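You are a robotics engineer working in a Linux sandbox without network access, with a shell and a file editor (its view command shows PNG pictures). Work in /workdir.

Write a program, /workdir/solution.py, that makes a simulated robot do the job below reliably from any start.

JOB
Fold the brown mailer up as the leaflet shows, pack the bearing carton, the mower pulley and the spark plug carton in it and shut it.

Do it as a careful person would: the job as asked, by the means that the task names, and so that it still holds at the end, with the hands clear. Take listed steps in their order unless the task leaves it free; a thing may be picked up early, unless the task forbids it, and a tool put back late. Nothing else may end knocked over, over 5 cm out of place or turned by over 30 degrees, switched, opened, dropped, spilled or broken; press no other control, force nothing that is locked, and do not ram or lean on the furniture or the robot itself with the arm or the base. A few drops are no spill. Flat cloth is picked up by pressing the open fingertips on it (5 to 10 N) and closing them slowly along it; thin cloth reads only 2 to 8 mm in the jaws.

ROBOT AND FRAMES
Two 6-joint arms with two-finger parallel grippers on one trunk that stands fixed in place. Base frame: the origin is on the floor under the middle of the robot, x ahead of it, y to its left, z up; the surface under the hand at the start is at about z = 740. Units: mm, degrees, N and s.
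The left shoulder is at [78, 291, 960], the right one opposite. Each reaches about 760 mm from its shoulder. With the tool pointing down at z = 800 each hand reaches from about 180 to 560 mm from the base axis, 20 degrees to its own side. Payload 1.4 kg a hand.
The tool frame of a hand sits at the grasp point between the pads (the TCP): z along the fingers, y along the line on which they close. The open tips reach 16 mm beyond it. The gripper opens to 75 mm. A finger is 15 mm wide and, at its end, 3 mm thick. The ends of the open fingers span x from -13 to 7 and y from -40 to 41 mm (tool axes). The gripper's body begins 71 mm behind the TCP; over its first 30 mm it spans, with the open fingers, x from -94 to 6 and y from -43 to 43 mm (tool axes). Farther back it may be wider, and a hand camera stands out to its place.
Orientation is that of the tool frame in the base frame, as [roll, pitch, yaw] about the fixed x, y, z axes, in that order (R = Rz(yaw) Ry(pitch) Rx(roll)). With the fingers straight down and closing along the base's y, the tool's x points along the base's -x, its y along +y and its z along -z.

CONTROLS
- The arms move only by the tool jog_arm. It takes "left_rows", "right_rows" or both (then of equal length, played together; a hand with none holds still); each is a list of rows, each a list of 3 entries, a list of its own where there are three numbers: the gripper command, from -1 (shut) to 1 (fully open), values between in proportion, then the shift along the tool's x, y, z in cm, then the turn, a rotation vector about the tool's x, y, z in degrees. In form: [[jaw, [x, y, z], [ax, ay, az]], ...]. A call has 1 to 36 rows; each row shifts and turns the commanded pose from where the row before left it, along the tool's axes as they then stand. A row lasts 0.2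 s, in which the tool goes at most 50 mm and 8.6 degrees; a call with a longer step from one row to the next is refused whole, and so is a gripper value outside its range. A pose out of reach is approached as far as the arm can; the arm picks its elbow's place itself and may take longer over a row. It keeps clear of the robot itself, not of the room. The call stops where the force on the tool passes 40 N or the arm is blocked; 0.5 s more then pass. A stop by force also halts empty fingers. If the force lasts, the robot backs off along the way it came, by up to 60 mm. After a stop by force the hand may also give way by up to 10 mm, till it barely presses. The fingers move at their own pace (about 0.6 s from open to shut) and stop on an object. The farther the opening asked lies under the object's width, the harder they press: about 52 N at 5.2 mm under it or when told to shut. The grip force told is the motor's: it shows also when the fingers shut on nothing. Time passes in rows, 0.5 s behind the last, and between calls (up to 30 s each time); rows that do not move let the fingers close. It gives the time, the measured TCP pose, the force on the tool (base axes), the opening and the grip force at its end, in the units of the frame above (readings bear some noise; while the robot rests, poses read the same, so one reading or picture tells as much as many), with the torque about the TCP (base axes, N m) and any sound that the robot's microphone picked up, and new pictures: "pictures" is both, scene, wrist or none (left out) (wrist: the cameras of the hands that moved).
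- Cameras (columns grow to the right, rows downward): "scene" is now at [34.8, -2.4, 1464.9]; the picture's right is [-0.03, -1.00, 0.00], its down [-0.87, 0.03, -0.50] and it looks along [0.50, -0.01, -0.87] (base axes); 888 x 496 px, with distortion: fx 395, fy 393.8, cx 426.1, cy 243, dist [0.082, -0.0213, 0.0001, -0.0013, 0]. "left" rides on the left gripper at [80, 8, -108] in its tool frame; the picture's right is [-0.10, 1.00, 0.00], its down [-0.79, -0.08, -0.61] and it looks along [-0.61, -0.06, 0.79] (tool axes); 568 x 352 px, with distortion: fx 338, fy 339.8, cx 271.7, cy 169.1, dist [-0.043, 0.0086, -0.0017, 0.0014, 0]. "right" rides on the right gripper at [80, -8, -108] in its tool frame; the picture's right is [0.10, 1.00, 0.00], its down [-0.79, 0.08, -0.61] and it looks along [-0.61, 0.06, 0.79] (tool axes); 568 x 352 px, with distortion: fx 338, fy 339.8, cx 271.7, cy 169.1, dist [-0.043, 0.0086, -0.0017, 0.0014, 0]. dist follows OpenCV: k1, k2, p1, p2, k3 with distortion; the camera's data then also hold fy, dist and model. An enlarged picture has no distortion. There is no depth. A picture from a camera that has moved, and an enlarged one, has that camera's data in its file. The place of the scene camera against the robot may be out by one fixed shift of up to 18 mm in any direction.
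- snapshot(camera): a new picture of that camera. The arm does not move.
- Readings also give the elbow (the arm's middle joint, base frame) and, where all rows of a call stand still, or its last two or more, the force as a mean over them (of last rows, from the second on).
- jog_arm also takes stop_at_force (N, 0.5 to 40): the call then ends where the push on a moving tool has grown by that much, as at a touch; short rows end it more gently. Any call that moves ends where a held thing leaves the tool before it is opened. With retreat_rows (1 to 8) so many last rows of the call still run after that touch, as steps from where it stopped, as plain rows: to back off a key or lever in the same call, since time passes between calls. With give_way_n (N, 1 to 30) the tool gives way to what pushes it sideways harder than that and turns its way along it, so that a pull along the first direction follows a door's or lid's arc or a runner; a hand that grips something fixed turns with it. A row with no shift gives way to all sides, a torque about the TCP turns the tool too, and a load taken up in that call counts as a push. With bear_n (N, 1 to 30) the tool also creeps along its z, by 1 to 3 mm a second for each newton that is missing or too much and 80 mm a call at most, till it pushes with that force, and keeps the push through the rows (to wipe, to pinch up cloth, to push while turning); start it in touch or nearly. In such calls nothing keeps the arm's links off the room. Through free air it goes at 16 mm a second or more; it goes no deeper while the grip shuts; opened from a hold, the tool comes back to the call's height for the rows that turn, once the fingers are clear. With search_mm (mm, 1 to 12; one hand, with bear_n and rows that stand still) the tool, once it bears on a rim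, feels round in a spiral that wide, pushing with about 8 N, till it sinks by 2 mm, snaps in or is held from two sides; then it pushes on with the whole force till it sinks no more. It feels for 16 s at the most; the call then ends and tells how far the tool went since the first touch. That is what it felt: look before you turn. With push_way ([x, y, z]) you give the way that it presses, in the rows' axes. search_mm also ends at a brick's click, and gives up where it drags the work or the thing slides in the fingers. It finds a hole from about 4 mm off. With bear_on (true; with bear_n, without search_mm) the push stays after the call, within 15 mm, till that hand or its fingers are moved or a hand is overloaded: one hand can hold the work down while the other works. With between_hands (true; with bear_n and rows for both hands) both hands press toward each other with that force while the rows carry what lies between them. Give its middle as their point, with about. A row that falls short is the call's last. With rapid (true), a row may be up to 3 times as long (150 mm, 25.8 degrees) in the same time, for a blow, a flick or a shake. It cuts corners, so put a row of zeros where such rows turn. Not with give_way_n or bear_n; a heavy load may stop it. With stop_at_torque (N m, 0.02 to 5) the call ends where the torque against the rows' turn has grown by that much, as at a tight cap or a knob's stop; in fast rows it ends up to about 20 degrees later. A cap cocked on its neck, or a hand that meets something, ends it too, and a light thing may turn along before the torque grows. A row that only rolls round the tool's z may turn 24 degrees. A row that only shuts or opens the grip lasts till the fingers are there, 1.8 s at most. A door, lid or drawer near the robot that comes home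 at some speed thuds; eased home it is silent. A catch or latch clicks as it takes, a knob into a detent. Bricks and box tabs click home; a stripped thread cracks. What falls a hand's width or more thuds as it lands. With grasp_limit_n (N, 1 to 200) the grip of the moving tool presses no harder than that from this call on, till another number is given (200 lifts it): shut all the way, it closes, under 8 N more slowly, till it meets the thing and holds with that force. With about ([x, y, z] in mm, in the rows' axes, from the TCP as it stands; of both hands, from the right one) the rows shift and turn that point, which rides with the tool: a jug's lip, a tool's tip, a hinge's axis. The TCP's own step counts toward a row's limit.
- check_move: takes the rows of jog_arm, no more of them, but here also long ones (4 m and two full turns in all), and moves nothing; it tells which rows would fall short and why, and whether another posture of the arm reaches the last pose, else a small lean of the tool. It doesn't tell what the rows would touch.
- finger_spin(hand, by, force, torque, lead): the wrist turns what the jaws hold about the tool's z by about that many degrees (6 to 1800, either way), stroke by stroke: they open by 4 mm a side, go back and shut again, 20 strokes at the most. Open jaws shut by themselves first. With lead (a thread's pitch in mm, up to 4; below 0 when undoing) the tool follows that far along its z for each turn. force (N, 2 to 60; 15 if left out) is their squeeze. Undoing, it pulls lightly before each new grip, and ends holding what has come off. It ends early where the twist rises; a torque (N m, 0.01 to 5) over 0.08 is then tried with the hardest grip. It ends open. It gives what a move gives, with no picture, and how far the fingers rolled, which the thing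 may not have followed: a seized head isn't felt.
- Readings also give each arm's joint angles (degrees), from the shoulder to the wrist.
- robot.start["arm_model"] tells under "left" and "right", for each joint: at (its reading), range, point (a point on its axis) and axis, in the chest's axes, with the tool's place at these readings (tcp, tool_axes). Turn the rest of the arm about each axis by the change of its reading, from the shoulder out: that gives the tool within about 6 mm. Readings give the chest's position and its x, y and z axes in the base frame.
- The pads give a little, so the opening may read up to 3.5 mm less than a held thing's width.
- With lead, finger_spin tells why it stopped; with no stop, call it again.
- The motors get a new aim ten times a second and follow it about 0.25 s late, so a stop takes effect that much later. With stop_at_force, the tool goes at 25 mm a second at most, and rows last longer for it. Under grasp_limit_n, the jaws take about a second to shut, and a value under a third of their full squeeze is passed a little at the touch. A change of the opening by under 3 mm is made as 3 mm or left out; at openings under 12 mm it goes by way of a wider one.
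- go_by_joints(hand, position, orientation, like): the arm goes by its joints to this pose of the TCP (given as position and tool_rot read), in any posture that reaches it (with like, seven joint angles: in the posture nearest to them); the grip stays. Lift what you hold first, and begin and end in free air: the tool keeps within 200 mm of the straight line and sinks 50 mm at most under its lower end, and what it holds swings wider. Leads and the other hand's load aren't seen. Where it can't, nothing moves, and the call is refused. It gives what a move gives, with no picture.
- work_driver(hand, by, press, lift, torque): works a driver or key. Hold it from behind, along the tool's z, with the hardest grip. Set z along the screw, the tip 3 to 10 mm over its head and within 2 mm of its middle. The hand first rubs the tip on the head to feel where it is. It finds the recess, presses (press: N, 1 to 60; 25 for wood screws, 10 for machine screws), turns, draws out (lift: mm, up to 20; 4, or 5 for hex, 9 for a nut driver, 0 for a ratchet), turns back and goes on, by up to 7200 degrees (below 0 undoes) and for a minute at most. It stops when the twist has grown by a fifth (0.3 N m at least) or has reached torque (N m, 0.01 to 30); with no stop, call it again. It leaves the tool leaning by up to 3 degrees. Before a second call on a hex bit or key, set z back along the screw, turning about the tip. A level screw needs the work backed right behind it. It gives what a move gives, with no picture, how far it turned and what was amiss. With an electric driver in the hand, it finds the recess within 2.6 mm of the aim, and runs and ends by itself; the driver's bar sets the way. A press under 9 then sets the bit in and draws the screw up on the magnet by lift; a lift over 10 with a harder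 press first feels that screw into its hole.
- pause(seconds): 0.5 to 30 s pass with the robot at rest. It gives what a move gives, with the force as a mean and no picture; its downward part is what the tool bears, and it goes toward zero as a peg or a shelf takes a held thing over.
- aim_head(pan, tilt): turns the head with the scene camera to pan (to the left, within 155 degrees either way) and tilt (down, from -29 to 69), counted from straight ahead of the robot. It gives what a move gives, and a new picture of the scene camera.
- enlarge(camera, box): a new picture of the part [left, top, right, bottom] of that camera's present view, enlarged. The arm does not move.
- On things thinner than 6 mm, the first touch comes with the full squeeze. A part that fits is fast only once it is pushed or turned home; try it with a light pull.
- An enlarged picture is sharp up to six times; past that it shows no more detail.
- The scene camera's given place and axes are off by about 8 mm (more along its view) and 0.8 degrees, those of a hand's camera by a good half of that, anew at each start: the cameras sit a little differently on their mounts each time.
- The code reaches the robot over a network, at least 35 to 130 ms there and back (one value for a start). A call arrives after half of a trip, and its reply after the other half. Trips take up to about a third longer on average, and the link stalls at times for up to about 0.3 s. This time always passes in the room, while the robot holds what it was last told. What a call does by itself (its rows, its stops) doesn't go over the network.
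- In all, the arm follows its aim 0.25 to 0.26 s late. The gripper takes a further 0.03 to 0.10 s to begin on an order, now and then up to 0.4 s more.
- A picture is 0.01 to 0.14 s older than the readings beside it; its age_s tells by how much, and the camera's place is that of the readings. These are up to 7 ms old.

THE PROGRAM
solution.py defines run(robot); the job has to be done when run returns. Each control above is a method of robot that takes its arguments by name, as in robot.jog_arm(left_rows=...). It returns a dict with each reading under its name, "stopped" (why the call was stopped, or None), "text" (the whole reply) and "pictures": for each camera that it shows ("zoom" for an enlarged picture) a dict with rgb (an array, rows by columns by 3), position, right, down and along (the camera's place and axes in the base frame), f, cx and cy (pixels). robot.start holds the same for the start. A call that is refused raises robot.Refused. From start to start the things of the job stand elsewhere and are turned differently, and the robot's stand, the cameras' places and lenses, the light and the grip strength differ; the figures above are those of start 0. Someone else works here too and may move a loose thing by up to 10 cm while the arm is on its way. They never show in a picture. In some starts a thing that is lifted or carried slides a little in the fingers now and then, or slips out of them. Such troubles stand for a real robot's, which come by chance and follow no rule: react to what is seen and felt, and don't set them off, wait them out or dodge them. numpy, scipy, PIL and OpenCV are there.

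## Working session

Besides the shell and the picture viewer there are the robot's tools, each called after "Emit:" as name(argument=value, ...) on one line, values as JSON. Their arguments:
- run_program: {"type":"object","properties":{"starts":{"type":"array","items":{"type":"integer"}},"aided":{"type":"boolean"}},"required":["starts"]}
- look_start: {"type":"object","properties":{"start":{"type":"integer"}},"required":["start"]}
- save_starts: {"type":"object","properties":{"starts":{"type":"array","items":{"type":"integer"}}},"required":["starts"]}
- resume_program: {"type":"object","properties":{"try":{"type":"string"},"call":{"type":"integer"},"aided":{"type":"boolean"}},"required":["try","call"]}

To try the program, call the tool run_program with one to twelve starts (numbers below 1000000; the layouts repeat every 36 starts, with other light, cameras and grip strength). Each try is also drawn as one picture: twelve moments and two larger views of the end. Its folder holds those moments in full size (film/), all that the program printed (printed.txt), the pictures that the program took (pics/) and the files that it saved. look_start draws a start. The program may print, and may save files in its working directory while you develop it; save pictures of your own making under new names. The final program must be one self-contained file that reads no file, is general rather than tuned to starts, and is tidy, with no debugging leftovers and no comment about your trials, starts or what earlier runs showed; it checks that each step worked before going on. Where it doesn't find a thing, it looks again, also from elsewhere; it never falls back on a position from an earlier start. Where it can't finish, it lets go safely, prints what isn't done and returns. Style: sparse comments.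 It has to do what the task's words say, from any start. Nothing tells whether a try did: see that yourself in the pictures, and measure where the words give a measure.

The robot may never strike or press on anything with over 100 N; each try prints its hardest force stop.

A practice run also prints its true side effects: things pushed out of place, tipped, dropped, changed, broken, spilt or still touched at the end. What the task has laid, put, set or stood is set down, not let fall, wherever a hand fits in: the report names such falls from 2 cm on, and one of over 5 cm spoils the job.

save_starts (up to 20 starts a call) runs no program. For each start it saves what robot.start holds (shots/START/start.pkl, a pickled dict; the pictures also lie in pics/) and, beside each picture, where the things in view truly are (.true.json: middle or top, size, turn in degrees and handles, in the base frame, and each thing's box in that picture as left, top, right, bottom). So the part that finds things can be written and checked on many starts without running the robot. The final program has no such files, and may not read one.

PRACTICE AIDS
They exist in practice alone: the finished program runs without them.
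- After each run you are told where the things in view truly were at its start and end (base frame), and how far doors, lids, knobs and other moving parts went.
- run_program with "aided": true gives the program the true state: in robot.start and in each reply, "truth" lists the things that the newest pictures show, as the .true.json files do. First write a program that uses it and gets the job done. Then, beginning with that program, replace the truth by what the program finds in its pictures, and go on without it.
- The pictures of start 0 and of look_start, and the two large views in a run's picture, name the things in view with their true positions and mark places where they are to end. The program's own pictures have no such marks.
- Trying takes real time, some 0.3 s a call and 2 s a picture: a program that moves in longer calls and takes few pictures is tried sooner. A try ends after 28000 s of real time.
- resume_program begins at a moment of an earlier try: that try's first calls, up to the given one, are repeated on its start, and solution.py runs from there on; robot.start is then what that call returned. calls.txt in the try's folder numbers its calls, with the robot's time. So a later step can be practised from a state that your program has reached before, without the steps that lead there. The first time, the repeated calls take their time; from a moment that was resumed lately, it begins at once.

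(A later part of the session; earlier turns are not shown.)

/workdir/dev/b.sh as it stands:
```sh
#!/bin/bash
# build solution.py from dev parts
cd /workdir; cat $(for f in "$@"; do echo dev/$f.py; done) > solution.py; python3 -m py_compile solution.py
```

```bash
cd /workdir && cat src/core.py src/card.py src/dbg.py src/b.sh
```

```text
"""Fold the roll-end mailer, pack three things in it and shut it."""
import re

import cv2
import numpy as np
from scipy.optimize import least_squares
from scipy.spatial.transform import Rotation

HANDS = ('left', 'right')
TABLE = 740.0
TIP = np.array([2.0, 0.0, 16.0])


class Failed(Exception):
    pass


# ---------------------------------------------------------------- geometry

def sind(a):
    return np.sin(np.radians(a))


def cosd(a):
    return np.cos(np.radians(a))


def wrap(a):
    return (a + 180) % 360 - 180


def norm(v):
    return float(np.linalg.norm(v))


def capped(v, limit):
    return v * min(1.0, limit / max(norm(v), 1e-9))


def rotv(v):
    return cv2.Rodrigues(np.radians(np.asarray(v, float)))[0]


def rvec(R):
    return np.degrees(Rotation.from_matrix(R).as_rotvec())


def rx(a):
    return rotv([a, 0, 0])


def ry(a):
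    return rotv([0, a, 0])


def rz(a):
    return rotv([0, 0, a])


def pose(p, R=np.eye(3)):
    T = np.eye(4)
    T[:3, :3], T[:3, 3] = R, p
    return T


def inv(T):
    return pose(-T[:3, :3].T @ T[:3, 3], T[:3, :3].T)


def apply(T, p):
    return np.asarray(p, float) @ T[:3, :3].T + T[:3, 3]


def about(p, R):
    return pose(p - R @ np.asarray(p, float), R)


def up(z):
    return pose([0, 0, z])


def back(d):
    return pose([0, 0, -d])


def lerp(A, B, t):
    return pose(A[:3, 3] + t * (B[:3, 3] - A[:3, 3]), A[:3, :3] @ rotv(t * rvec(A[:3, :3].T @ B[:3, :3])))


def gap(A, B):
    return norm(B[:3, 3] - A[:3, 3]), norm(rvec(A[:3, :3].T @ B[:3, :3]))


def on_table(x, y, yaw):
    return pose([x, y, TABLE], rz(yaw))


def yaw_of(T):
    return float(np.degrees(np.arctan2(T[1, 0], T[0, 0])))


def tool(tip, along, camera, offset=0.0):
    """Tool pose that has its fingertips (or a point beside them) at tip."""
    z = np.asarray(along, float) / norm(along)
    x = camera - z * (z @ camera)
    x /= norm(x)
    R = np.c_[x, np.cross(z, x), z]
    return pose(tip - R @ (TIP + [0, offset, 0]), R)


def sided(hand, T):
    """Poses are written for the right hand and mirrored for the left."""
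    return T if hand == 'right' else np.diag([-1.0, 1, 1, 1]) @ T @ np.diag([1.0, -1, 1, 1])


def other(hand):
    return 'left' if hand == 'right' else 'right'


# ---------------------------------------------------------------- arm model

LOW = np.array([-145, -85, 25, -85, 9, -114.0])
HIGH = np.array([170, 115, 172, 85, 171, 114.0])
STIFFNESS = np.radians([80, 80, 80, 10, 10, 10.0]) * 1000
FLANGE = np.array([[0, 0, 1], [0, 1, 0], [-1, 0, 0.0]])
FOREARM = np.hypot(245, 60)


def forward(hand, q):
    s = 1 if hand == 'left' else -1
    R = rz(-s * q[0])
    p = np.array([60, 300 * s, 960.0]) + R @ [20, 0, 0]
    for turn, link in ((q[1], [0, 0, 264]), (q[2] - 90, [245, 0, 60]), (q[3], [74, 0, 0])):
        R = R @ ry(turn)
        p = p + R @ link
    R = R @ rz(s * (q[4] - 90)) @ rx(-s * q[5])
    return pose(p + R @ [166.3, 0, -44], R @ FLANGE)


def joints(hand, T):
    s = 1 if hand == 'left' else -1
    d = apply(T, [-44, 0, -166.3]) - [60, 300 * s, 960]
    heading = np.degrees(np.arctan2(d[1], d[0]))
    N = rz(-heading) @ T[:3, :3] @ FLANGE.T
    yaw = np.degrees(np.arcsin(np.clip(N[1, 0], -1, 1)))
    pitch = (np.degrees(np.arctan2(-N[2, 0], N[0, 0])) + 120) % 360 - 120
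    N = (ry(pitch) @ rz(yaw)).T @ N
    c = rz(-heading) @ d - [20, 0, 0] - ry(pitch) @ [74, 0, 0]
    bend = np.arccos(np.clip((c[0] ** 2 + c[2] ** 2 - 264 ** 2 - FOREARM ** 2) / (528 * FOREARM), -1, 1))
    q1 = np.degrees(np.arctan2(c[0], c[2]) - np.arctan2(FOREARM * np.sin(bend), 264 + FOREARM * np.cos(bend)))
    q2 = np.degrees(bend + np.arctan2(60, 245))
    return np.array([-s * heading, q1, q2, pitch - q1 - q2 + 90, 90 + s * yaw,
                     -s * np.degrees(np.arctan2(N[2, 1], N[1, 1]))])


def margin(hand, T):
    q = joints(hand, T)
    return float(min((q - LOW).min(), (HIGH - q).min()))


def nearest(hand, T, last=None):
    """Joint angles that come nearest to T within the limits and without a leap from last."""
    q = joints(hand, T)
    if margin(hand, T) >= 0 and (last is None or np.abs(q - last).max() < 25):
        return q
    start = np.clip(q if last is None else last, LOW + 0.1, HIGH - 0.1)

    def miss(q):
        U = forward(hand, q)
        return np.r_[apply(U - T, TIP), 0.8 * rvec(U[:3, :3].T @ T[:3, :3]), 0.15 * (q - start)]
    return least_squares(miss, start, bounds=(LOW, HIGH), max_nfev=20).x


def loaded(hand, T, force, at=TIP):
    """The command under which the soft arm stands at T while it exerts force."""
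    q = nearest(hand, T)
    U = forward(hand, q)
    lever = np.array([apply(forward(hand, q + d) - U, at) for d in np.eye(6) * 0.01]) * np.degrees(100)
    return forward(hand, q + lever @ force / STIFFNESS) @ inv(U) @ T


# ---------------------------------------------------------------- motion

class Arms:
    """Plays paths of (pose, opening in mm) and keeps track of the commanded poses."""

    def __init__(self, robot):
        self.robot, self.reply = robot, dict(robot.start)
        self.aim = {h: self.pose(h) for h in HANDS}
        self.jaws = {h: self.width(h) for h in HANDS}
        self.clicks = 0

    def pose(self, hand):
        turn = Rotation.from_euler('xyz', self.reply[hand + '_tool_rot'], degrees=True)
        return pose(self.reply[hand + '_position'], turn.as_matrix())

    def tip(self, hand):
        return apply(self.pose(hand), TIP)

    def angles(self, hand):
        return nearest(hand, self.aim[hand], np.delete(self.reply[hand + '_joint angles'], 2))

    def width(self, hand):
        return self.reply[hand + '_grip_width']

    def call(self, name, **args):
        reply = getattr(self.robot, name)(**args)
        self.reply.update(reply)
        self.clicks += sum(line.count('click') for line in reply['text'].split('\n') if line.startswith('heard'))
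        return reply

    def wait(self, seconds):
        self.call('pause', seconds=seconds)

    def play(self, paths, **options):
        """Returns False if the robot could not go all the way."""
        count = max(len(p) for p in paths.values())
        steps = [{h: p[min(i, len(p) - 1)] for h, p in paths.items()} for i in range(count)]
        for h in paths:
            q = self.angles(h)
            for step in steps:
                q = nearest(h, step[h][0], q)
                step[h] = forward(h, q), step[h][1]
        setbacks = 0
        while steps:
            batch, owner, last = [], [], self.aim
            for i, step in enumerate(steps):
                n = int(max(max(d / 45, a / 8.3) for d, a in (gap(last[h], T) for h, (T, _) in step.items()))) + 1
                batch += [{h: (lerp(last[h], T, (k + 1) / n), j) for h, (T, j) in step.items()} for k in range(n)]
                owner += [i + (k == n - 1) for k in range(n)]
                last = {**last, **{h: T for h, (T, _) in step.items()}}
                if len(batch) >= 36:
                    break
            batch, before = batch[:36], dict(self.aim)
            rows = {h + '_rows': [] for h in batch[0]}
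            for step in batch:
                for h, (T, jaws) in step.items():
                    D = inv(self.aim[h]) @ T
                    rows[h + '_rows'].append([float(np.clip(jaws / 37.5 - 1, -1, 1)),
                                              (D[:3, 3] / 10).tolist(), rvec(D[:3, :3]).tolist()])
                    self.aim[h], self.jaws[h] = T, jaws
            reply = self.call('jog_arm', **rows, **options)
            short = re.search(r'can: rows? (\d+)', reply['text'])
            done = len(batch)
            if reply['stopped']:
                held = {h: (self.aim[h], self.jaws[h]) for h in HANDS}
                self.aim = {h: self.pose(h) for h in HANDS}
                row = re.search(r'row (\d+)', reply['stopped'])
                if 'left the tool' not in reply['stopped'] or not row or setbacks > 5:
                    return False
                done, setbacks = int(row[1]) - 1, setbacks + 1
                steps = [{**held, **step} for step in steps]
            elif short:
                done, setbacks = int(short[1]), setbacks + 1
                for h in batch[0]:
                    k = done - 1 - (h + ' hand out of reach' in reply['text'])
                    self.aim[h] = batch[k][h][0] if k >= 0 else before[h]
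                if setbacks > 3:
                    return False
                done = min(done + 2, len(batch))
            steps = steps[owner[done - 1] if done else 0:]
        return setbacks == 0

    def line(self, hand, goals, jaws=None, mm=35, deg=8):
        A, path = self.aim[hand], []
        for B in goals if isinstance(goals, list) else [goals]:
            d, a = gap(A, B)
            n = int(max(d / mm, a / deg)) + 1
            path += [(lerp(A, B, (i + 1) / n), self.jaws[hand] if jaws is None else jaws) for i in range(n)]
            A = B
        return path

    def move(self, goals, jaws=None, mm=35, deg=8, **options):
        return self.play({h: self.line(h, T, jaws, mm, deg) for h, T in goals.items()}, **options)

    def travel(self, goals, jaws=None):
        """Through free air: the tips go straight, the wrist turns the way that its joints allow."""
        paths = {}
        for h, stops in goals.items():
            A, qa, paths[h] = self.aim[h], self.angles(h), []
            for B in stops if isinstance(stops, list) else [stops]:
                qb = nearest(h, B)
                B = forward(h, qb)
                n = int(max(gap(A, B)[0] / 38, np.abs(qb - qa).max() / 7.5)) + 1
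                for t in np.linspace(0, 1, n + 1)[1:]:
                    R = forward(h, qa + t * (qb - qa))[:3, :3]
                    tip = apply(A + t * (B - A), TIP)
                    paths[h].append((pose(tip - R @ TIP, R), self.jaws[h] if jaws is None else jaws))
                A, qa = B, qb
        done = self.play(paths)
        self.settle(goals, 60)
        return done

    def settle(self, hands, limit=5.0):
        """Take out the sag of resting hands; later paths keep the correction."""
        want = {h: self.aim[h] for h in hands}
        for _ in range(2):
            fix = {}
            for h, T in want.items():
                U, C = self.pose(h), self.aim[h]
                shift, turn = apply(T - U, TIP), rvec(T[:3, :3] @ U[:3, :3].T)
                if norm(shift) > 2 or norm(turn) > 1.5:
                    fix[h] = pose(capped(0.8 * shift, limit / 2)) @ about(apply(C, TIP), rotv(capped(0.8 * turn, limit / 4))) @ C
            if fix:
                self.move(fix)
        self.aim.update(want)

    def grip(self, hands, jaws=0.0, rows=3, **options):
        return self.play({h: [(self.aim[h], jaws)] * rows for h in hands}, **options)


# ---------------------------------------------------------------- the mailer
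# Its frame: u to the right, v towards the lid, w up, from the middle of its floor.

def both_sides(half):
    return half + [(-u, v) for u, v in half[::-1]]


def panels():
    """name: (parent, point on the crease, axis of the crease, outline on the flat blank)"""
    ear = [(105, 70), (163, 70), (167.3, 74.4), (167.3, 115.5), (142, 129.3), (105, 132)]
    wing = [(97, 136.3), (106.5, 137.6), (115, 141.6), (124.6, 148.9), (136.8, 162.4), (147, 177.2),
            (154.6, 191.4), (154.6, 235.5), (97, 256)]
    inner = [(182.1, -64), (247.3, -60.7), (247.3, -50), (250.5, -47), (250.5, -23), (247.3, -20.5),
             (247.3, 20.5), (250.5, 23), (250.5, 47), (247.3, 50), (247.3, 60.7), (182.1, 64)]
    out = {
        'floor': (None, None, None, both_sides([(108.2, -66.5), (108.2, 66.5)])),
        'front': ('floor', (0, -66.5), (-1, 0),
                  both_sides([(3, -122.5), (8, -126), (11, -133.2), (105, -133.2), (105, -66.5)])),
        'back': ('floor', (0, 66.5), (1, 0), both_sides([(105, 66.5), (105, 133.2)])),
        'lid': ('back', (0, 133.2), (1, 0), both_sides([(97, 133.2), (97, 263)])),
        'tuck': ('lid', (0, 263), (1, 0),
                 both_sides([(92.3, 263), (92.3, 301), (90.5, 310), (86, 316.5), (79, 321), (70, 322.7)]))}
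    for hand, s in zip(HANDS, (-1, 1)):
        for name, parent, crease, outline in (
                ('front ear', 'front', 105, [(u, -v) for u, v in ear]),
                ('back ear', 'back', 105, ear),
                ('wing', 'lid', 97, wing),
                ('outer', 'floor', 108.2, [(108.2, -67.5), (175.3, -67.5), (175.3, 67.5), (108.2, 67.5)]),
                ('top', hand + ' outer', 175.3, [(175.3, -64.3), (182.1, -64), (182.1, 64), (175.3, 64.3)]),
                ('inner', hand + ' top', 182.1, inner)):
            out[f'{hand} {name}'] = (parent, (s * crease, 0), (0, -s), [(s * u, v) for u, v in outline])
    return out


PANELS = panels()


def place(name, folds):
    """Takes points of a panel from the flat blank to the folded mailer."""
    parent, point, axis, _ = PANELS[name]
    if parent is None:
        return np.eye(4)
    return place(parent, folds) @ about([*point, 1.5], rotv(np.array([*axis, 0]) * folds.get(name, 0)))


import pickle
np.set_printoptions(precision=0,suppress=True,linewidth=200)
LOG=[];LAST={};TRUE={}
NM={'front wall':'front','back wall':'back','lid':'lid','tuck flap':'tuck'}
for _s in HANDS:NM.update({_s+' front ear':_s+' front ear',_s+' back ear':_s+' back ear',_s+' lid wing':_s+' wing',_s+' outer wall':_s+' outer',_s+' wall top':_s+' top',_s+' inner wall':_s+' inner'})
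_call=Arms.call
def _logged(s,name,**k):
    r=_call(s,name,**k)
    x=[l for l in r['text'].split('\n') if l and not l.startswith(('left_','right_','clock','chest','head pan','stops so far')) and 'cx and cy' not in l and 'joints allow' not in l and l!='taken' and name!='enlarge']
    if x:print(' >>',' | '.join(x).replace('out of reach, approached as far as the arm can','OOR').replace('; the commanded pose is now the measured one','').replace(' (1 is at the shoulder)','')[:150])
    for t in r.get('truth',[]):TRUE[t['name'].replace('brown mailer ','')]=t
    LOG.append((dict(s.aim),{k:v for k,v in s.reply.items() if k not in('pictures','text','arm_model')},name));pickle.dump(LOG,open('log.pkl','wb'))
    return r
Arms.call=_logged
def true_pose():
    m=TRUE['brown mailer'];return on_table(*m['centre'][:2],m['yaw'])
def true_folds():return {NM[n]:t['now'] for n,t in TRUE.items() if n in NM}
def note(s,tag,hands='',shot=True):
    if 'truth' not in s.robot.start:return print(tag,'%.0f'%s.reply['clock'])
    if shot:s.call('snapshot',camera='scene')
    m=TRUE['brown mailer'];M=true_pose();o='%s %.0f (%d,%d,%d %d/%d)'%(tag,s.reply['clock'],*m['centre'][:2],m['centre'][2]-741,m['yaw'],m['tilt'])
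    for h in HANDS:
        if h[0] in hands:o+=' %s%s e%s w%.0f'%(h[0].upper(),apply(inv(M),s.tip(h)),M[:3,:3].T@apply(s.pose(h)-s.aim[h],TIP),s.width(h))
    for n,a in sorted(true_folds().items()):
        if abs(LAST.get(n,0)-a)>=1.5:LAST[n]=a;o+=' %s=%.0f'%(''.join(w[0] for w in n.split()) if ' ' in n else n,a)
    print(re.sub(r'\[ +','[',' '.join(re.sub(r'\.(?=[ \]])','',o).split())))
Arms.note=note
#!/bin/bash
cd /workdir; cat $(for f in "$@"; do echo src/$f.py; done) > solution.py; python3 -m py_compile solution.py
```

```bash
cd /workdir && cat src/j2.py src/j3.py src/j6.py src/j7.py
```

```text
FRONT = np.array([0.0, -1, 0])
def leaning(lean, tilt):
    return np.array([-sind(lean) * cosd(tilt), sind(tilt), -cosd(lean) * cosd(tilt)])
def finger(u, v, w, lean=0.0, tilt=25.0, offset=0.0):
    return tool([u, v, w], leaning(lean, tilt), FRONT, offset)
HOME=on_table(380,0,-90)
def park(g,hands=HANDS,via={}):
    g.travel({h:via.get(h,[])+[HOME@sided(h,finger(265,-40,170,15,15))] for h in hands})
def look(g):
    g.call('snapshot',camera='scene');return true_pose(),{'back':90,**true_folds()}
def item(g,name,u):
    M,_=look(g);t=TRUE[name];c=np.array(t['centre'][:2]);h='left' if c[1]>0 else 'right'
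    wide=30 if 'spark' in name else 54;tilt=27 if u==0 else 15
    def P(a,z):
        d=np.array([cosd(a),sind(a),0]);return tool([*c,TABLE+z],d*sind(tilt)-[0,0,cosd(tilt)],-d)
    cand=[t['yaw']+k for k in((0,180) if 'spark' in name else (0,90,180,270) if 'carton' in name else range(0,360,15))]
    a=max(cand,key=lambda a:margin(h,P(a,5))-abs(wrap(a))/10)
    g.travel({h:[P(a,130),P(a,45)]},min(75,wide+24))
    g.move({h:P(a,5)},mm=8);g.grip([h],rows=6,grasp_limit_n=12);g.note('got',h[0],0)
    def D(w,uu=u,v=4):return M@sided(h,finger(uu,v-7,w,0,27) if u==0 else tool([uu,v,w],leaning(15,9),np.array([1.,0,0])))
    g.move({h:P(a,100)},mm=20);g.travel({h:[D(110,260,-25),D(110,u,-25),D(95)]});g.note('over',h[0])
    g.move({h:D(25)},mm=15);g.move({h:D(8)},mm=6)
    if u:u-=18;g.move({h:D(7,u)},mm=6)
    g.grip([h],wide+8);g.note('put',h[0],0);g.move({h:[D(90,u),D(110,u,-25)]},mm=20,grasp_limit_n=200);park(g,[h])
    M,_=look(g);print(name,apply(inv(M),TRUE[name]['centre']))
def edgewise(name,F,u,h,f,w=1.5):
    return place(name,F)@tool([u,h,w],[-cosd(f),-sind(f),0],np.array([sind(f),-cosd(f),0]))
def endwise(name,F,u,v,f,w=1.5):
    return place(name,F)@tool([u,v,w],[-sind(f),-cosd(f),0],np.array([cosd(f),-sind(f),0]))
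def pinch(g,Ts,k=30,d=45):
    g.travel({h:[up(30)@T@back(d+20),T@back(d)] for h,T in Ts.items()},k)
    g.move(Ts,mm=12);g.grip(Ts,rows=4)
def leave(g,hs,k=30,d=50):
    g.grip(hs,k);g.move({h:g.aim[h]@back(d) for h in hs},mm=15)
def forked(a,r):
    n=3+r*sind(a);k=np.interp(a,[120,145],[58,n+2]);return r*cosd(a),n-k/2,k
def tuck(g):
    M,F=look(g);F={'back':F['back'],'lid':F['lid']}
    L=lambda l:M@sided('left',edgewise('lid',{**F,'lid':l},84,178,14))
    H=lambda l:loaded('left',L(l),[0,0,-3])
    pinch(g,{'left':L(F['lid'])},30,80);g.note('L','l')
    g.move({'left':H(-8)},deg=3);N,F2=look(g)
    G=lambda a:N@endwise('tuck',{**F2,'tuck':a},40,283,48)
    g.travel({'right':[G(0)@back(90),G(0)@back(62)]},44);g.move({'right':G(0)},mm=12);g.grip(['right'],rows=4);g.note('R','lr')
    g.move({'right':[G(a) for a in np.linspace(6,104,13)]});g.note('turned','lr');g.wait(5)
    g.move({'right':[G(a) for a in np.linspace(96,54,6)]});leave(g,['right'],30,70);park(g,['right'])
    g.move({'left':H(20)},deg=3);g.note('set','l');N,F2=look(g)
    def P(a,f,dz=0):
        x,n,k=forked(a,36);T=N@endwise('lid',F2,30,263+x,18,n)@back(dz)
        return loaded('right',T,-(N@place('lid',F2))[:3,1]*f),k
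    t=F2['tuck'];T,j=P(t,0,25);g.travel({'right':[up(30)@T,T]},j);g.note('above','r')
    force=lambda a:np.interp(a,[t,95,135,170],[2,10,10,0])
    g.play({'right':g.line('right',P(t,2)[0],j,8)+[P(a,force(a)) for a in np.linspace(t,120,12)]},pictures='both');g.note('120','lr')
    g.play({'right':[P(a,force(a)) for a in np.linspace(124,175,12)]+[(P(175,0)[0],0)]*3},pictures='both');g.note('sq','lr')
    g.wait(6)
    g.play({'right':[P(a,0) for a in np.linspace(170,90,10)]});g.move({'right':P(90,0,50)[0]},mm=20);park(g,['right'])
    g.move({'left':L(6)},deg=3);leave(g,['left'],30,85);g.note('tuck done')
def wings(g):
    M,F=look(g);F={'back':F['back'],'lid':F['lid']}
    G=lambda h,a:M@sided(h,edgewise('right wing',{**F,'right wing':a},122,195,14))
    pinch(g,{h:G(h,0) for h in HANDS},40,45);g.note('pinch','lr')
    g.move({h:[G(h,a) for a in np.linspace(6,98,13)] for h in HANDS});g.note('turned','lr');g.wait(10)
    g.move({h:[G(h,a) for a in np.linspace(90,54,6)] for h in HANDS});leave(g,HANDS,26,50);g.note('set')
def squeeze(g):
    M,F=look(g);t=min(F[h+' wing'] for h in HANDS)
    def P(h,a,f,dz=0,l=F['lid'],d=0):
        x,n,k=forked(a,35);T=M@sided(h,edgewise('lid',{**F,'lid':l},97+x,200,14,n)@back(dz))
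        return loaded(h,T,M[:3,0]*(f if h=='left' else -f)+[0,0,-d]),k
    force=lambda a:np.interp(a,[t,95,135,170],[2,7.5,7.5,0])
    g.travel({h:P(h,t,0,40)[0] for h in HANDS},58);g.note('beside','lr')
    g.play({h:g.line(h,P(h,t,2)[0],None,8)+[P(h,a,force(a)) for a in np.linspace(t,120,12)] for h in HANDS},pictures='both');g.note('120','lr')
    g.play({h:[P(h,a,force(a)) for a in np.linspace(124,175,12)]+[(P(h,175,0)[0],0)]*3 for h in HANDS},pictures='both');g.note('sq','lr')
    if min(g.width(h) for h in HANDS)<4:raise Failed
    g.play({h:[(P(h,175,0,0,l,2.5)[0],0) for l in np.linspace(F['lid'],55,12)] for h in HANDS},pictures='both');g.note('tilted','lr')
    g.wait(6)
    g.play({h:[(P(h,175,0,0,l)[0],0) for l in np.linspace(51,33,4)]+[P(h,a,0,0,33) for a in np.linspace(170,90,10)] for h in HANDS})
    g.move({h:[P(h,90,0,45,33)[0],up(60)@P(h,90,0,60,33)[0]] for h in HANDS},mm=15);park(g);g.note('wings done')
def shut(g):
    M,F=look(g);h='right'
    def A(l,f,k=34,dz=0,b=38):
        b=min(b,l+2)
        # rear fingertip on the lid, 28 mm from the ridge
        T=M@place('lid',{**F,'lid':l})@tool([0,263-28,0],[-.3,-cosd(b),sind(b)],np.array([1.,0,0]),-k/2)
        return loaded(h,T@back(dz),[0,0,-f],TIP-[0,k/2,0]),k
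    l=F['lid'];g.travel({h:[up(50)@A(l,0,34,45)[0],A(l,0,34,35)[0]]},34);g.note('ridge','r')
    g.play({h:g.line(h,A(l,2)[0],None,8)+[A(a,5) for a in np.linspace(l,55,8)]},pictures='both');g.note('55','r')
    for a in(62,68,74):g.play({h:[A(a-3,5,31),A(a,5,31)]},pictures='both');g.note(str(a),'r')
    g.play({h:[A(a,6,k,0,b) for a,k,b in np.linspace((75,34,42),(84,60,85),8)]},pictures='both');g.note('84','r')
    g.play({h:[A(a,f,60,0,b) for a,f,b in np.linspace((85,6,85),(90,14,90),6)]},pictures='both');g.note('pressed','r')
    g.move({h:[A(90,0,60,0,90)[0],A(90,0,60,70,90)[0]]},mm=10);park(g,[h]);g.wait(3);g.note('end')
def run(robot):
    g=Arms(robot);g.note('start');squeeze(g);shut(g)
FRONT = np.array([0.0, -1, 0])
def leaning(lean, tilt):
    return np.array([-sind(lean) * cosd(tilt), sind(tilt), -cosd(lean) * cosd(tilt)])
def finger(u, v, w, lean=0.0, tilt=25.0, offset=0.0):
    return tool([u, v, w], leaning(lean, tilt), FRONT, offset)
HOME=on_table(380,0,-90)
def park(g,hands=HANDS,via={}):
    g.travel({h:via.get(h,[])+[HOME@sided(h,finger(265,-40,170,15,15))] for h in hands})
def look(g):
    g.call('snapshot',camera='scene');return true_pose(),{'back':90,**true_folds()}
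def item(g,name,u):
    M,_=look(g);t=TRUE[name];c=np.array(t['centre'][:2]);h='left' if c[1]>0 else 'right'
    wide=30 if 'spark' in name else 54;tilt=27 if u==0 else 15
    def P(a,z):
        d=np.array([cosd(a),sind(a),0]);return tool([*c,TABLE+z],d*sind(tilt)-[0,0,cosd(tilt)],-d)
    cand=[t['yaw']+k for k in((0,180) if 'spark' in name else (0,90,180,270) if 'carton' in name else range(0,360,15))]
    a=max(cand,key=lambda a:margin(h,P(a,5))-abs(wrap(a))/10)
    g.travel({h:[P(a,130),P(a,45)]},min(75,wide+24))
    g.move({h:P(a,5)},mm=8);g.grip([h],rows=6,grasp_limit_n=12);g.note('got',h[0],0)
    def D(w,uu=u,v=4):return M@sided(h,finger(uu,v-7,w,0,27) if u==0 else tool([uu,v,w],leaning(15,9),np.array([1.,0,0])))
    g.move({h:P(a,100)},mm=20);g.travel({h:[D(110,260,-25),D(110,u,-25),D(95)]});g.note('over',h[0])
    g.move({h:D(25)},mm=15);g.move({h:D(8)},mm=6)
    if u:u-=18;g.move({h:D(7,u)},mm=6)
    g.grip([h],wide+8);g.note('put',h[0],0);g.move({h:[D(90,u),D(110,u,-25)]},mm=20,grasp_limit_n=200);park(g,[h])
    M,_=look(g);print(name,apply(inv(M),TRUE[name]['centre']))
def edgewise(name,F,u,h,f,w=1.5):
    return place(name,F)@tool([u,h,w],[-cosd(f),-sind(f),0],np.array([sind(f),-cosd(f),0]))
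def endwise(name,F,u,v,f,w=1.5):
    return place(name,F)@tool([u,v,w],[-sind(f),-cosd(f),0],np.array([cosd(f),-sind(f),0]))
def pinch(g,Ts,k=30,d=45):
    g.travel({h:[up(30)@T@back(d+20),T@back(d)] for h,T in Ts.items()},k)
    g.move(Ts,mm=12);g.grip(Ts,rows=4)
def leave(g,hs,k=30,d=50):
    g.grip(hs,k);g.move({h:g.aim[h]@back(d) for h in hs},mm=15)
def forked(a,r):
    n=3+r*sind(a);k=np.interp(a,[120,145],[58,n+2]);return r*cosd(a),n-k/2,k
def tuck(g):
    M,F=look(g);F={'back':F['back'],'lid':F['lid']}
    L=lambda l:M@sided('left',edgewise('lid',{**F,'lid':l},84,178,14))
    H=lambda l:loaded('left',L(l),[0,0,-3])
    pinch(g,{'left':L(F['lid'])},30,80);g.note('L','l')
    g.move({'left':H(-8)},deg=3);N,F2=look(g)
    G=lambda a:N@endwise('tuck',{**F2,'tuck':a},40,283,48)
    g.travel({'right':[G(0)@back(90),G(0)@back(62)]},44);g.move({'right':G(0)},mm=12);g.grip(['right'],rows=4);g.note('R','lr')
    g.move({'right':[G(a) for a in np.linspace(6,104,13)]});g.note('turned','lr');g.wait(5)
    g.move({'right':[G(a) for a in np.linspace(96,54,6)]});leave(g,['right'],30,70);park(g,['right'])
    g.move({'left':H(20)},deg=3);g.note('set','l');N,F2=look(g)
    def P(a,f,dz=0):
        x,n,k=forked(a,36);T=N@endwise('lid',F2,30,263+x,18,n)@back(dz)
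        return loaded('right',T,-(N@place('lid',F2))[:3,1]*f),k
    t=F2['tuck'];T,j=P(t,0,25);g.travel({'right':[up(30)@T,T]},j);g.note('above','r')
    force=lambda a:np.interp(a,[t,95,135,170],[2,10,10,0])
    g.play({'right':g.line('right',P(t,2)[0],j,8)+[P(a,force(a)) for a in np.linspace(t,120,12)]},pictures='both');g.note('120','lr')
    g.play({'right':[P(a,force(a)) for a in np.linspace(124,175,12)]+[(P(175,0)[0],0)]*3},pictures='both');g.note('sq','lr')
    g.wait(6)
    g.play({'right':[P(a,0) for a in np.linspace(170,90,10)]});g.move({'right':P(90,0,50)[0]},mm=20);park(g,['right'])
    g.move({'left':L(6)},deg=3);leave(g,['left'],30,85);g.note('tuck done')
def wings(g):
    M,F=look(g);F={'back':F['back'],'lid':F['lid']}
    G=lambda h,a:M@sided(h,edgewise('right wing',{**F,'right wing':a},122,195,14))
    pinch(g,{h:G(h,0) for h in HANDS},40,45);g.note('pinch','lr')
    g.move({h:[G(h,a) for a in np.linspace(6,98,13)] for h in HANDS});g.note('turned','lr');g.wait(10)
    g.move({h:[G(h,a) for a in np.linspace(90,54,6)] for h in HANDS});leave(g,HANDS,26,50);g.note('set')
def squeeze(g):
    M,F=look(g);t=min(F[h+' wing'] for h in HANDS)
    def P(h,a,f,dz=0,l=F['lid'],d=0):
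        x,n,k=forked(a,35);T=M@sided(h,edgewise('lid',{**F,'lid':l},97+x,200,14,n)@back(dz))
        return loaded(h,T,M[:3,0]*(f if h=='left' else -f)+[0,0,-d]),k
    force=lambda a:np.interp(a,[t,95,135,170],[2,7.5,7.5,0])
    g.travel({h:P(h,t,0,40)[0] for h in HANDS},58);g.note('beside','lr')
    g.play({h:g.line(h,P(h,t,2)[0],None,8)+[P(h,a,force(a)) for a in np.linspace(t,120,12)] for h in HANDS},pictures='both');g.note('120','lr')
    g.play({h:[P(h,a,force(a)) for a in np.linspace(124,175,12)]+[(P(h,175,0)[0],0)]*3 for h in HANDS},pictures='both');g.note('sq','lr')
    if min(g.width(h) for h in HANDS)<4:raise Failed
    g.play({h:[(P(h,175,0,0,l,2.5)[0],0) for l in np.linspace(F['lid'],36,8)] for h in HANDS});g.note('tilted','lr')
    g.wait(6);h='right'
    g.play({h:[P(h,a,0,0,36) for a in np.linspace(170,90,10)]})
    g.move({h:[P(h,90,0,45,36)[0],up(60)@P(h,90,0,60,36)[0]]},mm=15);g.note('R free','l')
    shut(g,lambda l:P('left',175,0,0,l,1)[0])
def shut(g,held):
    M,F=look(g);h='right';l0=F['lid'];t=F['tuck']
    def B(a,f,dz=0):
        k=np.interp(a,[100,114],[60,46]);p=apply(place('tuck',{**F,'tuck':a}),[15,263+38,0])
        T=M@tool(p,[-.3,0,-1],np.array([1.,0,0]),k/2)@back(dz)
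        return loaded(h,T,M[:3,:3]@[0,f*np.interp(a,[55,100,114],[0,.4,.2]),-f],TIP+[0,k/2,0]),k
    g.travel({h:[up(50)@B(t,0,45)[0],B(t,0,30)[0]]},60);g.note('ridge','lr')
    g.play({h:g.line(h,B(t,1)[0],None,8)+[B(a,np.interp(a,[t,95,114],[1,11,10])) for a in np.linspace(t,114,14)]},pictures='both');g.note('114','lr')
    def A(l,f,k=44,dz=0,b=35):
        T=M@place('lid',{**F,'lid':l})@tool([15,263-38,0],[-.3,-cosd(b),sind(b)],np.array([1.,0,0]),-k/2)
        return loaded(h,T@back(dz),[0,0,-f],TIP-[0,k/2,0]),k
    g.play({h:[A(a,8) for a in np.linspace(l0,55,8)],'left':[(held(a),0) for a in np.linspace(36,53,8)]},pictures='both');g.note('55','lr')
    g.play({h:[A(a,7) for a in np.linspace(56,68,6)],'left':[(held(a),0) for a in np.linspace(54,66,6)]},pictures='both');g.note('68','lr')
    g.play({h:[A(68,4)]});g.grip(['left'],14);g.move({'left':held(66)@back(70)},mm=12);g.note('L out','r')
    g.play({h:[A(a,5,k,0,b) for a,k,b in np.linspace((69,44,40),(80,66,80),8)]},pictures='both');g.note('80','r')
    g.play({h:[A(a,f,66,0,b) for a,f,b in np.linspace((82,6,82),(90,14,90),6)]},pictures='both');g.note('pressed','r')
    g.move({h:[A(90,0,66,0,90)[0],A(90,0,66,70,90)[0]]},mm=10);g.note('off');park(g,HANDS,{'left':[up(60)@g.aim['left']]});g.wait(10);g.note('end')
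def run(robot):
    g=Arms(robot);g.jaws['left']=0;M,F=look(g)
    g.move({'left':M@sided('left',edgewise('lid',{**F,'lid':2},84,178,14))},deg=3);leave(g,['left'],30,85);g.note('tuck done')
    wings(g);squeeze(g)
FRONT = np.array([0.0, -1, 0])
def leaning(lean, tilt):
    return np.array([-sind(lean) * cosd(tilt), sind(tilt), -cosd(lean) * cosd(tilt)])
def finger(u, v, w, lean=0.0, tilt=25.0, offset=0.0):
    return tool([u, v, w], leaning(lean, tilt), FRONT, offset)
HOME=on_table(380,0,-90)
def park(g,hands=HANDS,via={}):
    g.travel({h:via.get(h,[])+[HOME@sided(h,finger(265,-40,170,15,15))] for h in hands})
def look(g):
    g.call('snapshot',camera='scene');return true_pose(),{'back':90,**true_folds()}
def item(g,name,u):
    M,_=look(g);t=TRUE[name];c=np.array(t['centre'][:2]);h='left' if c[1]>0 else 'right'
    wide=30 if 'spark' in name else 54;tilt=27 if u==0 else 15
    def P(a,z):
        d=np.array([cosd(a),sind(a),0]);return tool([*c,TABLE+z],d*sind(tilt)-[0,0,cosd(tilt)],-d)
    cand=[t['yaw']+k for k in((0,180) if 'spark' in name else (0,90,180,270) if 'carton' in name else range(0,360,15))]
    a=max(cand,key=lambda a:margin(h,P(a,5))-abs(wrap(a))/10)
    g.travel({h:[P(a,130),P(a,45)]},min(75,wide+24))
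    g.move({h:P(a,5)},mm=8);g.grip([h],rows=6,grasp_limit_n=12);g.note('got',h[0],0)
    def D(w,uu=u,v=4):return M@sided(h,finger(uu,v-7,w,0,27) if u==0 else tool([uu,v,w],leaning(15,9),np.array([1.,0,0])))
    g.move({h:P(a,100)},mm=20);g.travel({h:[D(110,260,-25),D(110,u,-25),D(95)]});g.note('over',h[0])
    g.move({h:D(25)},mm=15);g.move({h:D(8)},mm=6)
    if u:u-=18;g.move({h:D(7,u)},mm=6)
    g.grip([h],wide+8);g.note('put',h[0],0);g.move({h:[D(90,u),D(110,u,-25)]},mm=20,grasp_limit_n=200);park(g,[h])
    M,_=look(g);print(name,apply(inv(M),TRUE[name]['centre']))
def edgewise(name,F,u,h,f,w=1.5):
    return place(name,F)@tool([u,h,w],[-cosd(f),-sind(f),0],np.array([sind(f),-cosd(f),0]))
def endwise(name,F,u,v,f,w=1.5):
    return place(name,F)@tool([u,v,w],[-sind(f),-cosd(f),0],np.array([cosd(f),-sind(f),0]))
def pinch(g,Ts,k=30,d=45):
    g.travel({h:[up(30)@T@back(d+20),T@back(d)] for h,T in Ts.items()},k)
    g.move(Ts,mm=12);g.grip(Ts,rows=4)
def leave(g,hs,k=30,d=50):
    g.grip(hs,k);g.move({h:g.aim[h]@back(d) for h in hs},mm=15)
def forked(a,r):
    n=3+r*sind(a);k=np.interp(a,[120,145],[58,n+2]);return r*cosd(a),n-k/2,k
def tuck(g):
    M,F=look(g);F={'back':F['back'],'lid':F['lid']}
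    L=lambda l:M@sided('left',edgewise('lid',{**F,'lid':l},84,178,14))
    H=lambda l:loaded('left',L(l),[0,0,-3])
    pinch(g,{'left':L(F['lid'])},30,80);g.note('L','l')
    g.move({'left':H(-8)},deg=3);N,F2=look(g)
    G=lambda a:N@endwise('tuck',{**F2,'tuck':a},40,283,48)
    g.travel({'right':[G(0)@back(90),G(0)@back(62)]},44);g.move({'right':G(0)},mm=12);g.grip(['right'],rows=4);g.note('R','lr')
    g.move({'right':[G(a) for a in np.linspace(6,104,13)]});g.note('turned','lr');g.wait(5)
    g.move({'right':[G(a) for a in np.linspace(96,54,6)]});leave(g,['right'],30,70);park(g,['right'])
    g.move({'left':H(20)},deg=3);g.note('set','l');N,F2=look(g)
    def P(a,f,dz=0):
        x,n,k=forked(a,36);T=N@endwise('lid',F2,30,263+x,18,n)@back(dz)
        return loaded('right',T,-(N@place('lid',F2))[:3,1]*f),k
    t=F2['tuck'];T,j=P(t,0,25);g.travel({'right':[up(30)@T,T]},j);g.note('above','r')
    force=lambda a:np.interp(a,[t,95,135,170],[2,10,10,0])
    g.play({'right':g.line('right',P(t,2)[0],j,8)+[P(a,force(a)) for a in np.linspace(t,120,12)]},pictures='both');g.note('120','lr')
    g.play({'right':[P(a,force(a)) for a in np.linspace(124,175,12)]+[(P(175,0)[0],0)]*3},pictures='both');g.note('sq','lr')
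    g.wait(6)
    g.play({'right':[P(a,0) for a in np.linspace(170,90,10)]});g.move({'right':P(90,0,50)[0]},mm=20);park(g,['right'])
    g.move({'left':L(6)},deg=3);leave(g,['left'],30,85);g.note('tuck done')
def wings(g):
    M,F=look(g);F={'back':F['back'],'lid':F['lid']}
    G=lambda h,a:M@sided(h,edgewise('right wing',{**F,'right wing':a},122,195,14))
    pinch(g,{h:G(h,0) for h in HANDS},40,45);g.note('pinch','lr')
    g.move({h:[G(h,a) for a in np.linspace(6,98,13)] for h in HANDS});g.note('turned','lr');g.wait(10)
    g.move({h:[G(h,a) for a in np.linspace(90,54,6)] for h in HANDS});leave(g,HANDS,26,50);g.note('set')

def run(robot):
    g=Arms(robot);g.aim=dict(AIM0);g.jaws={'left':0,'right':58};h='right'
    def eye():
        g.call('snapshot',camera='right');return look(g)
    M,F=eye();l0=F['lid'];t=F['tuck'];base=g.pose('left');hinge=apply(M,[0,66.5,68])
    def both(l,a,f,dz=0,lid=3):
        Q=M@place('tuck',{**F,'lid':l,'tuck':a});p=apply(Q,[10,263+40,0]);force=Q[:3,2]*f
        T=tool(p,M[:3,:3]@[-.3,.42,-.9],M[:3,0],37.5)@back(dz)
        U=about(hinge,rotv(M[:3,0]*(l-l0)))@base
        return {h:(loaded(h,T,force,TIP+[0,37.5,0]),75),'left':(loaded('left',U,-force*[1,1,.8]-[0,0,lid],apply(inv(U),p)),0)}
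    def go(steps,**k):g.play({s:[x[s] for x in steps] for s in HANDS},**k)
    g.move({'left':[both(l,t,0)['left'][0] for l in np.linspace(l0,52,6)]});g.note('low','l')
    g.travel({h:[up(50)@both(54,t,0,45)[h][0],both(54,t,0,25)[h][0]]},75);g.note('ridge','lr')
    go([both(54,t,0,d) for d in(16,8,0)]+[both(54,a,np.interp(a,[t,95],[1,9])) for a in np.linspace(t,100,12)],pictures='both');g.note('100','lr')
    a=100
    for i in range(4):
        _,G=eye()
        if G['tuck']>109:break
        b=a+min(20,113-G['tuck']);go([both(54,x,9) for x in np.linspace(a,b,4)]);a=b;g.note('push %d'%a,'lr')
    for x,y in((54,62),(63,69)):
        go([both(l,a,9) for l in np.linspace(x,y,5)],pictures='both');g.note(str(y),'lr')
    go([both(69,a,f) for f in(7,5,3,1,0)]+[both(69,a-25,0,0),both(69,a-25,0,50)],pictures='both');g.note('in','lr')
    M,G=eye()
    def A(l,f,dz=0):
        T=M@finger(*apply(place('lid',{**F,'lid':l}),[20,263-22,0]),15,5)@back(dz)
        return loaded(h,T,[0,0,-f]),0
    l=G['lid'];g.travel({h:[A(l,0,40)[0],A(l,0,20)[0]]},0);g.move({h:A(l,2)[0]},mm=7);g.note('on','lr')
    g.grip(['left'],14);g.move({'left':g.pose('left')@back(70)},mm=12);g.note('L out','r')
    g.play({h:[A(a,5) for a in np.linspace(l,88,8)]},pictures='both');g.note('88','r')
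    g.play({h:[A(90,f) for f in (6,9,12,15)]},pictures='both');g.note('pressed','r')
    g.move({h:[A(90,0)[0],A(90,0,70)[0]]},mm=10);g.note('off');park(g,HANDS,{'left':[up(60)@g.aim['left']]});g.wait(30);g.note('end');g.wait(30);g.note('end')
FRONT = np.array([0.0, -1, 0])
def leaning(lean, tilt):
    return np.array([-sind(lean) * cosd(tilt), sind(tilt), -cosd(lean) * cosd(tilt)])
def finger(u, v, w, lean=0.0, tilt=25.0, offset=0.0):
    return tool([u, v, w], leaning(lean, tilt), FRONT, offset)
HOME=on_table(380,0,-90)
def park(g,hands=HANDS,via={}):
    g.travel({h:via.get(h,[])+[HOME@sided(h,finger(265,-40,170,15,15))] for h in hands})
def look(g):
    g.call('snapshot',camera='scene');return true_pose(),{'back':90,**true_folds()}

def run(robot):
    g=Arms(robot);park(g)
    shots=[]
    def keep(r,n):shots.append((n,{k:v for k,v in r['pictures'][n].items()},{k:v for k,v in g.reply.items() if k not in('pictures','text','arm_model')}))
    g.call('aim_head',pan=0,tilt=62);keep(g.reply,'scene');keep(g.call('enlarge',camera='scene',box=[280,130,600,370]),'zoom')
    M=on_table(*true_pose()[:2,3],-90)
    O=np.array([1.,0,0])
    P=[finger(150,-60,120,10,0),finger(150,40,60,12,0),finger(185,-104,40,40,0),finger(112,-20,90,0,27),finger(275,0,50,58,25),finger(150,-60,70,30,25),
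       tool([100,0,110],leaning(15,9),O),tool([200,0,60],leaning(20,25),O),finger(150,0,150,50,0),finger(230,-40,150,25,-10),finger(150,-60,120,10,0)]
    for i,T in enumerate(P):
        g.travel({h:M@sided(h,T) for h in HANDS},(0,75,40)[i%3])
        for h in HANDS:keep(g.call('snapshot',camera=h),h)
    park(g);g.call('aim_head',pan=15,tilt=55);keep(g.reply,'scene')
    for n,p,r in shots:p['rgb']=cv2.imencode('.png',p['rgb'])[1]
    pickle.dump((shots,robot.start['arm_model'],TRUE),open('cal.pkl','wb'))
```

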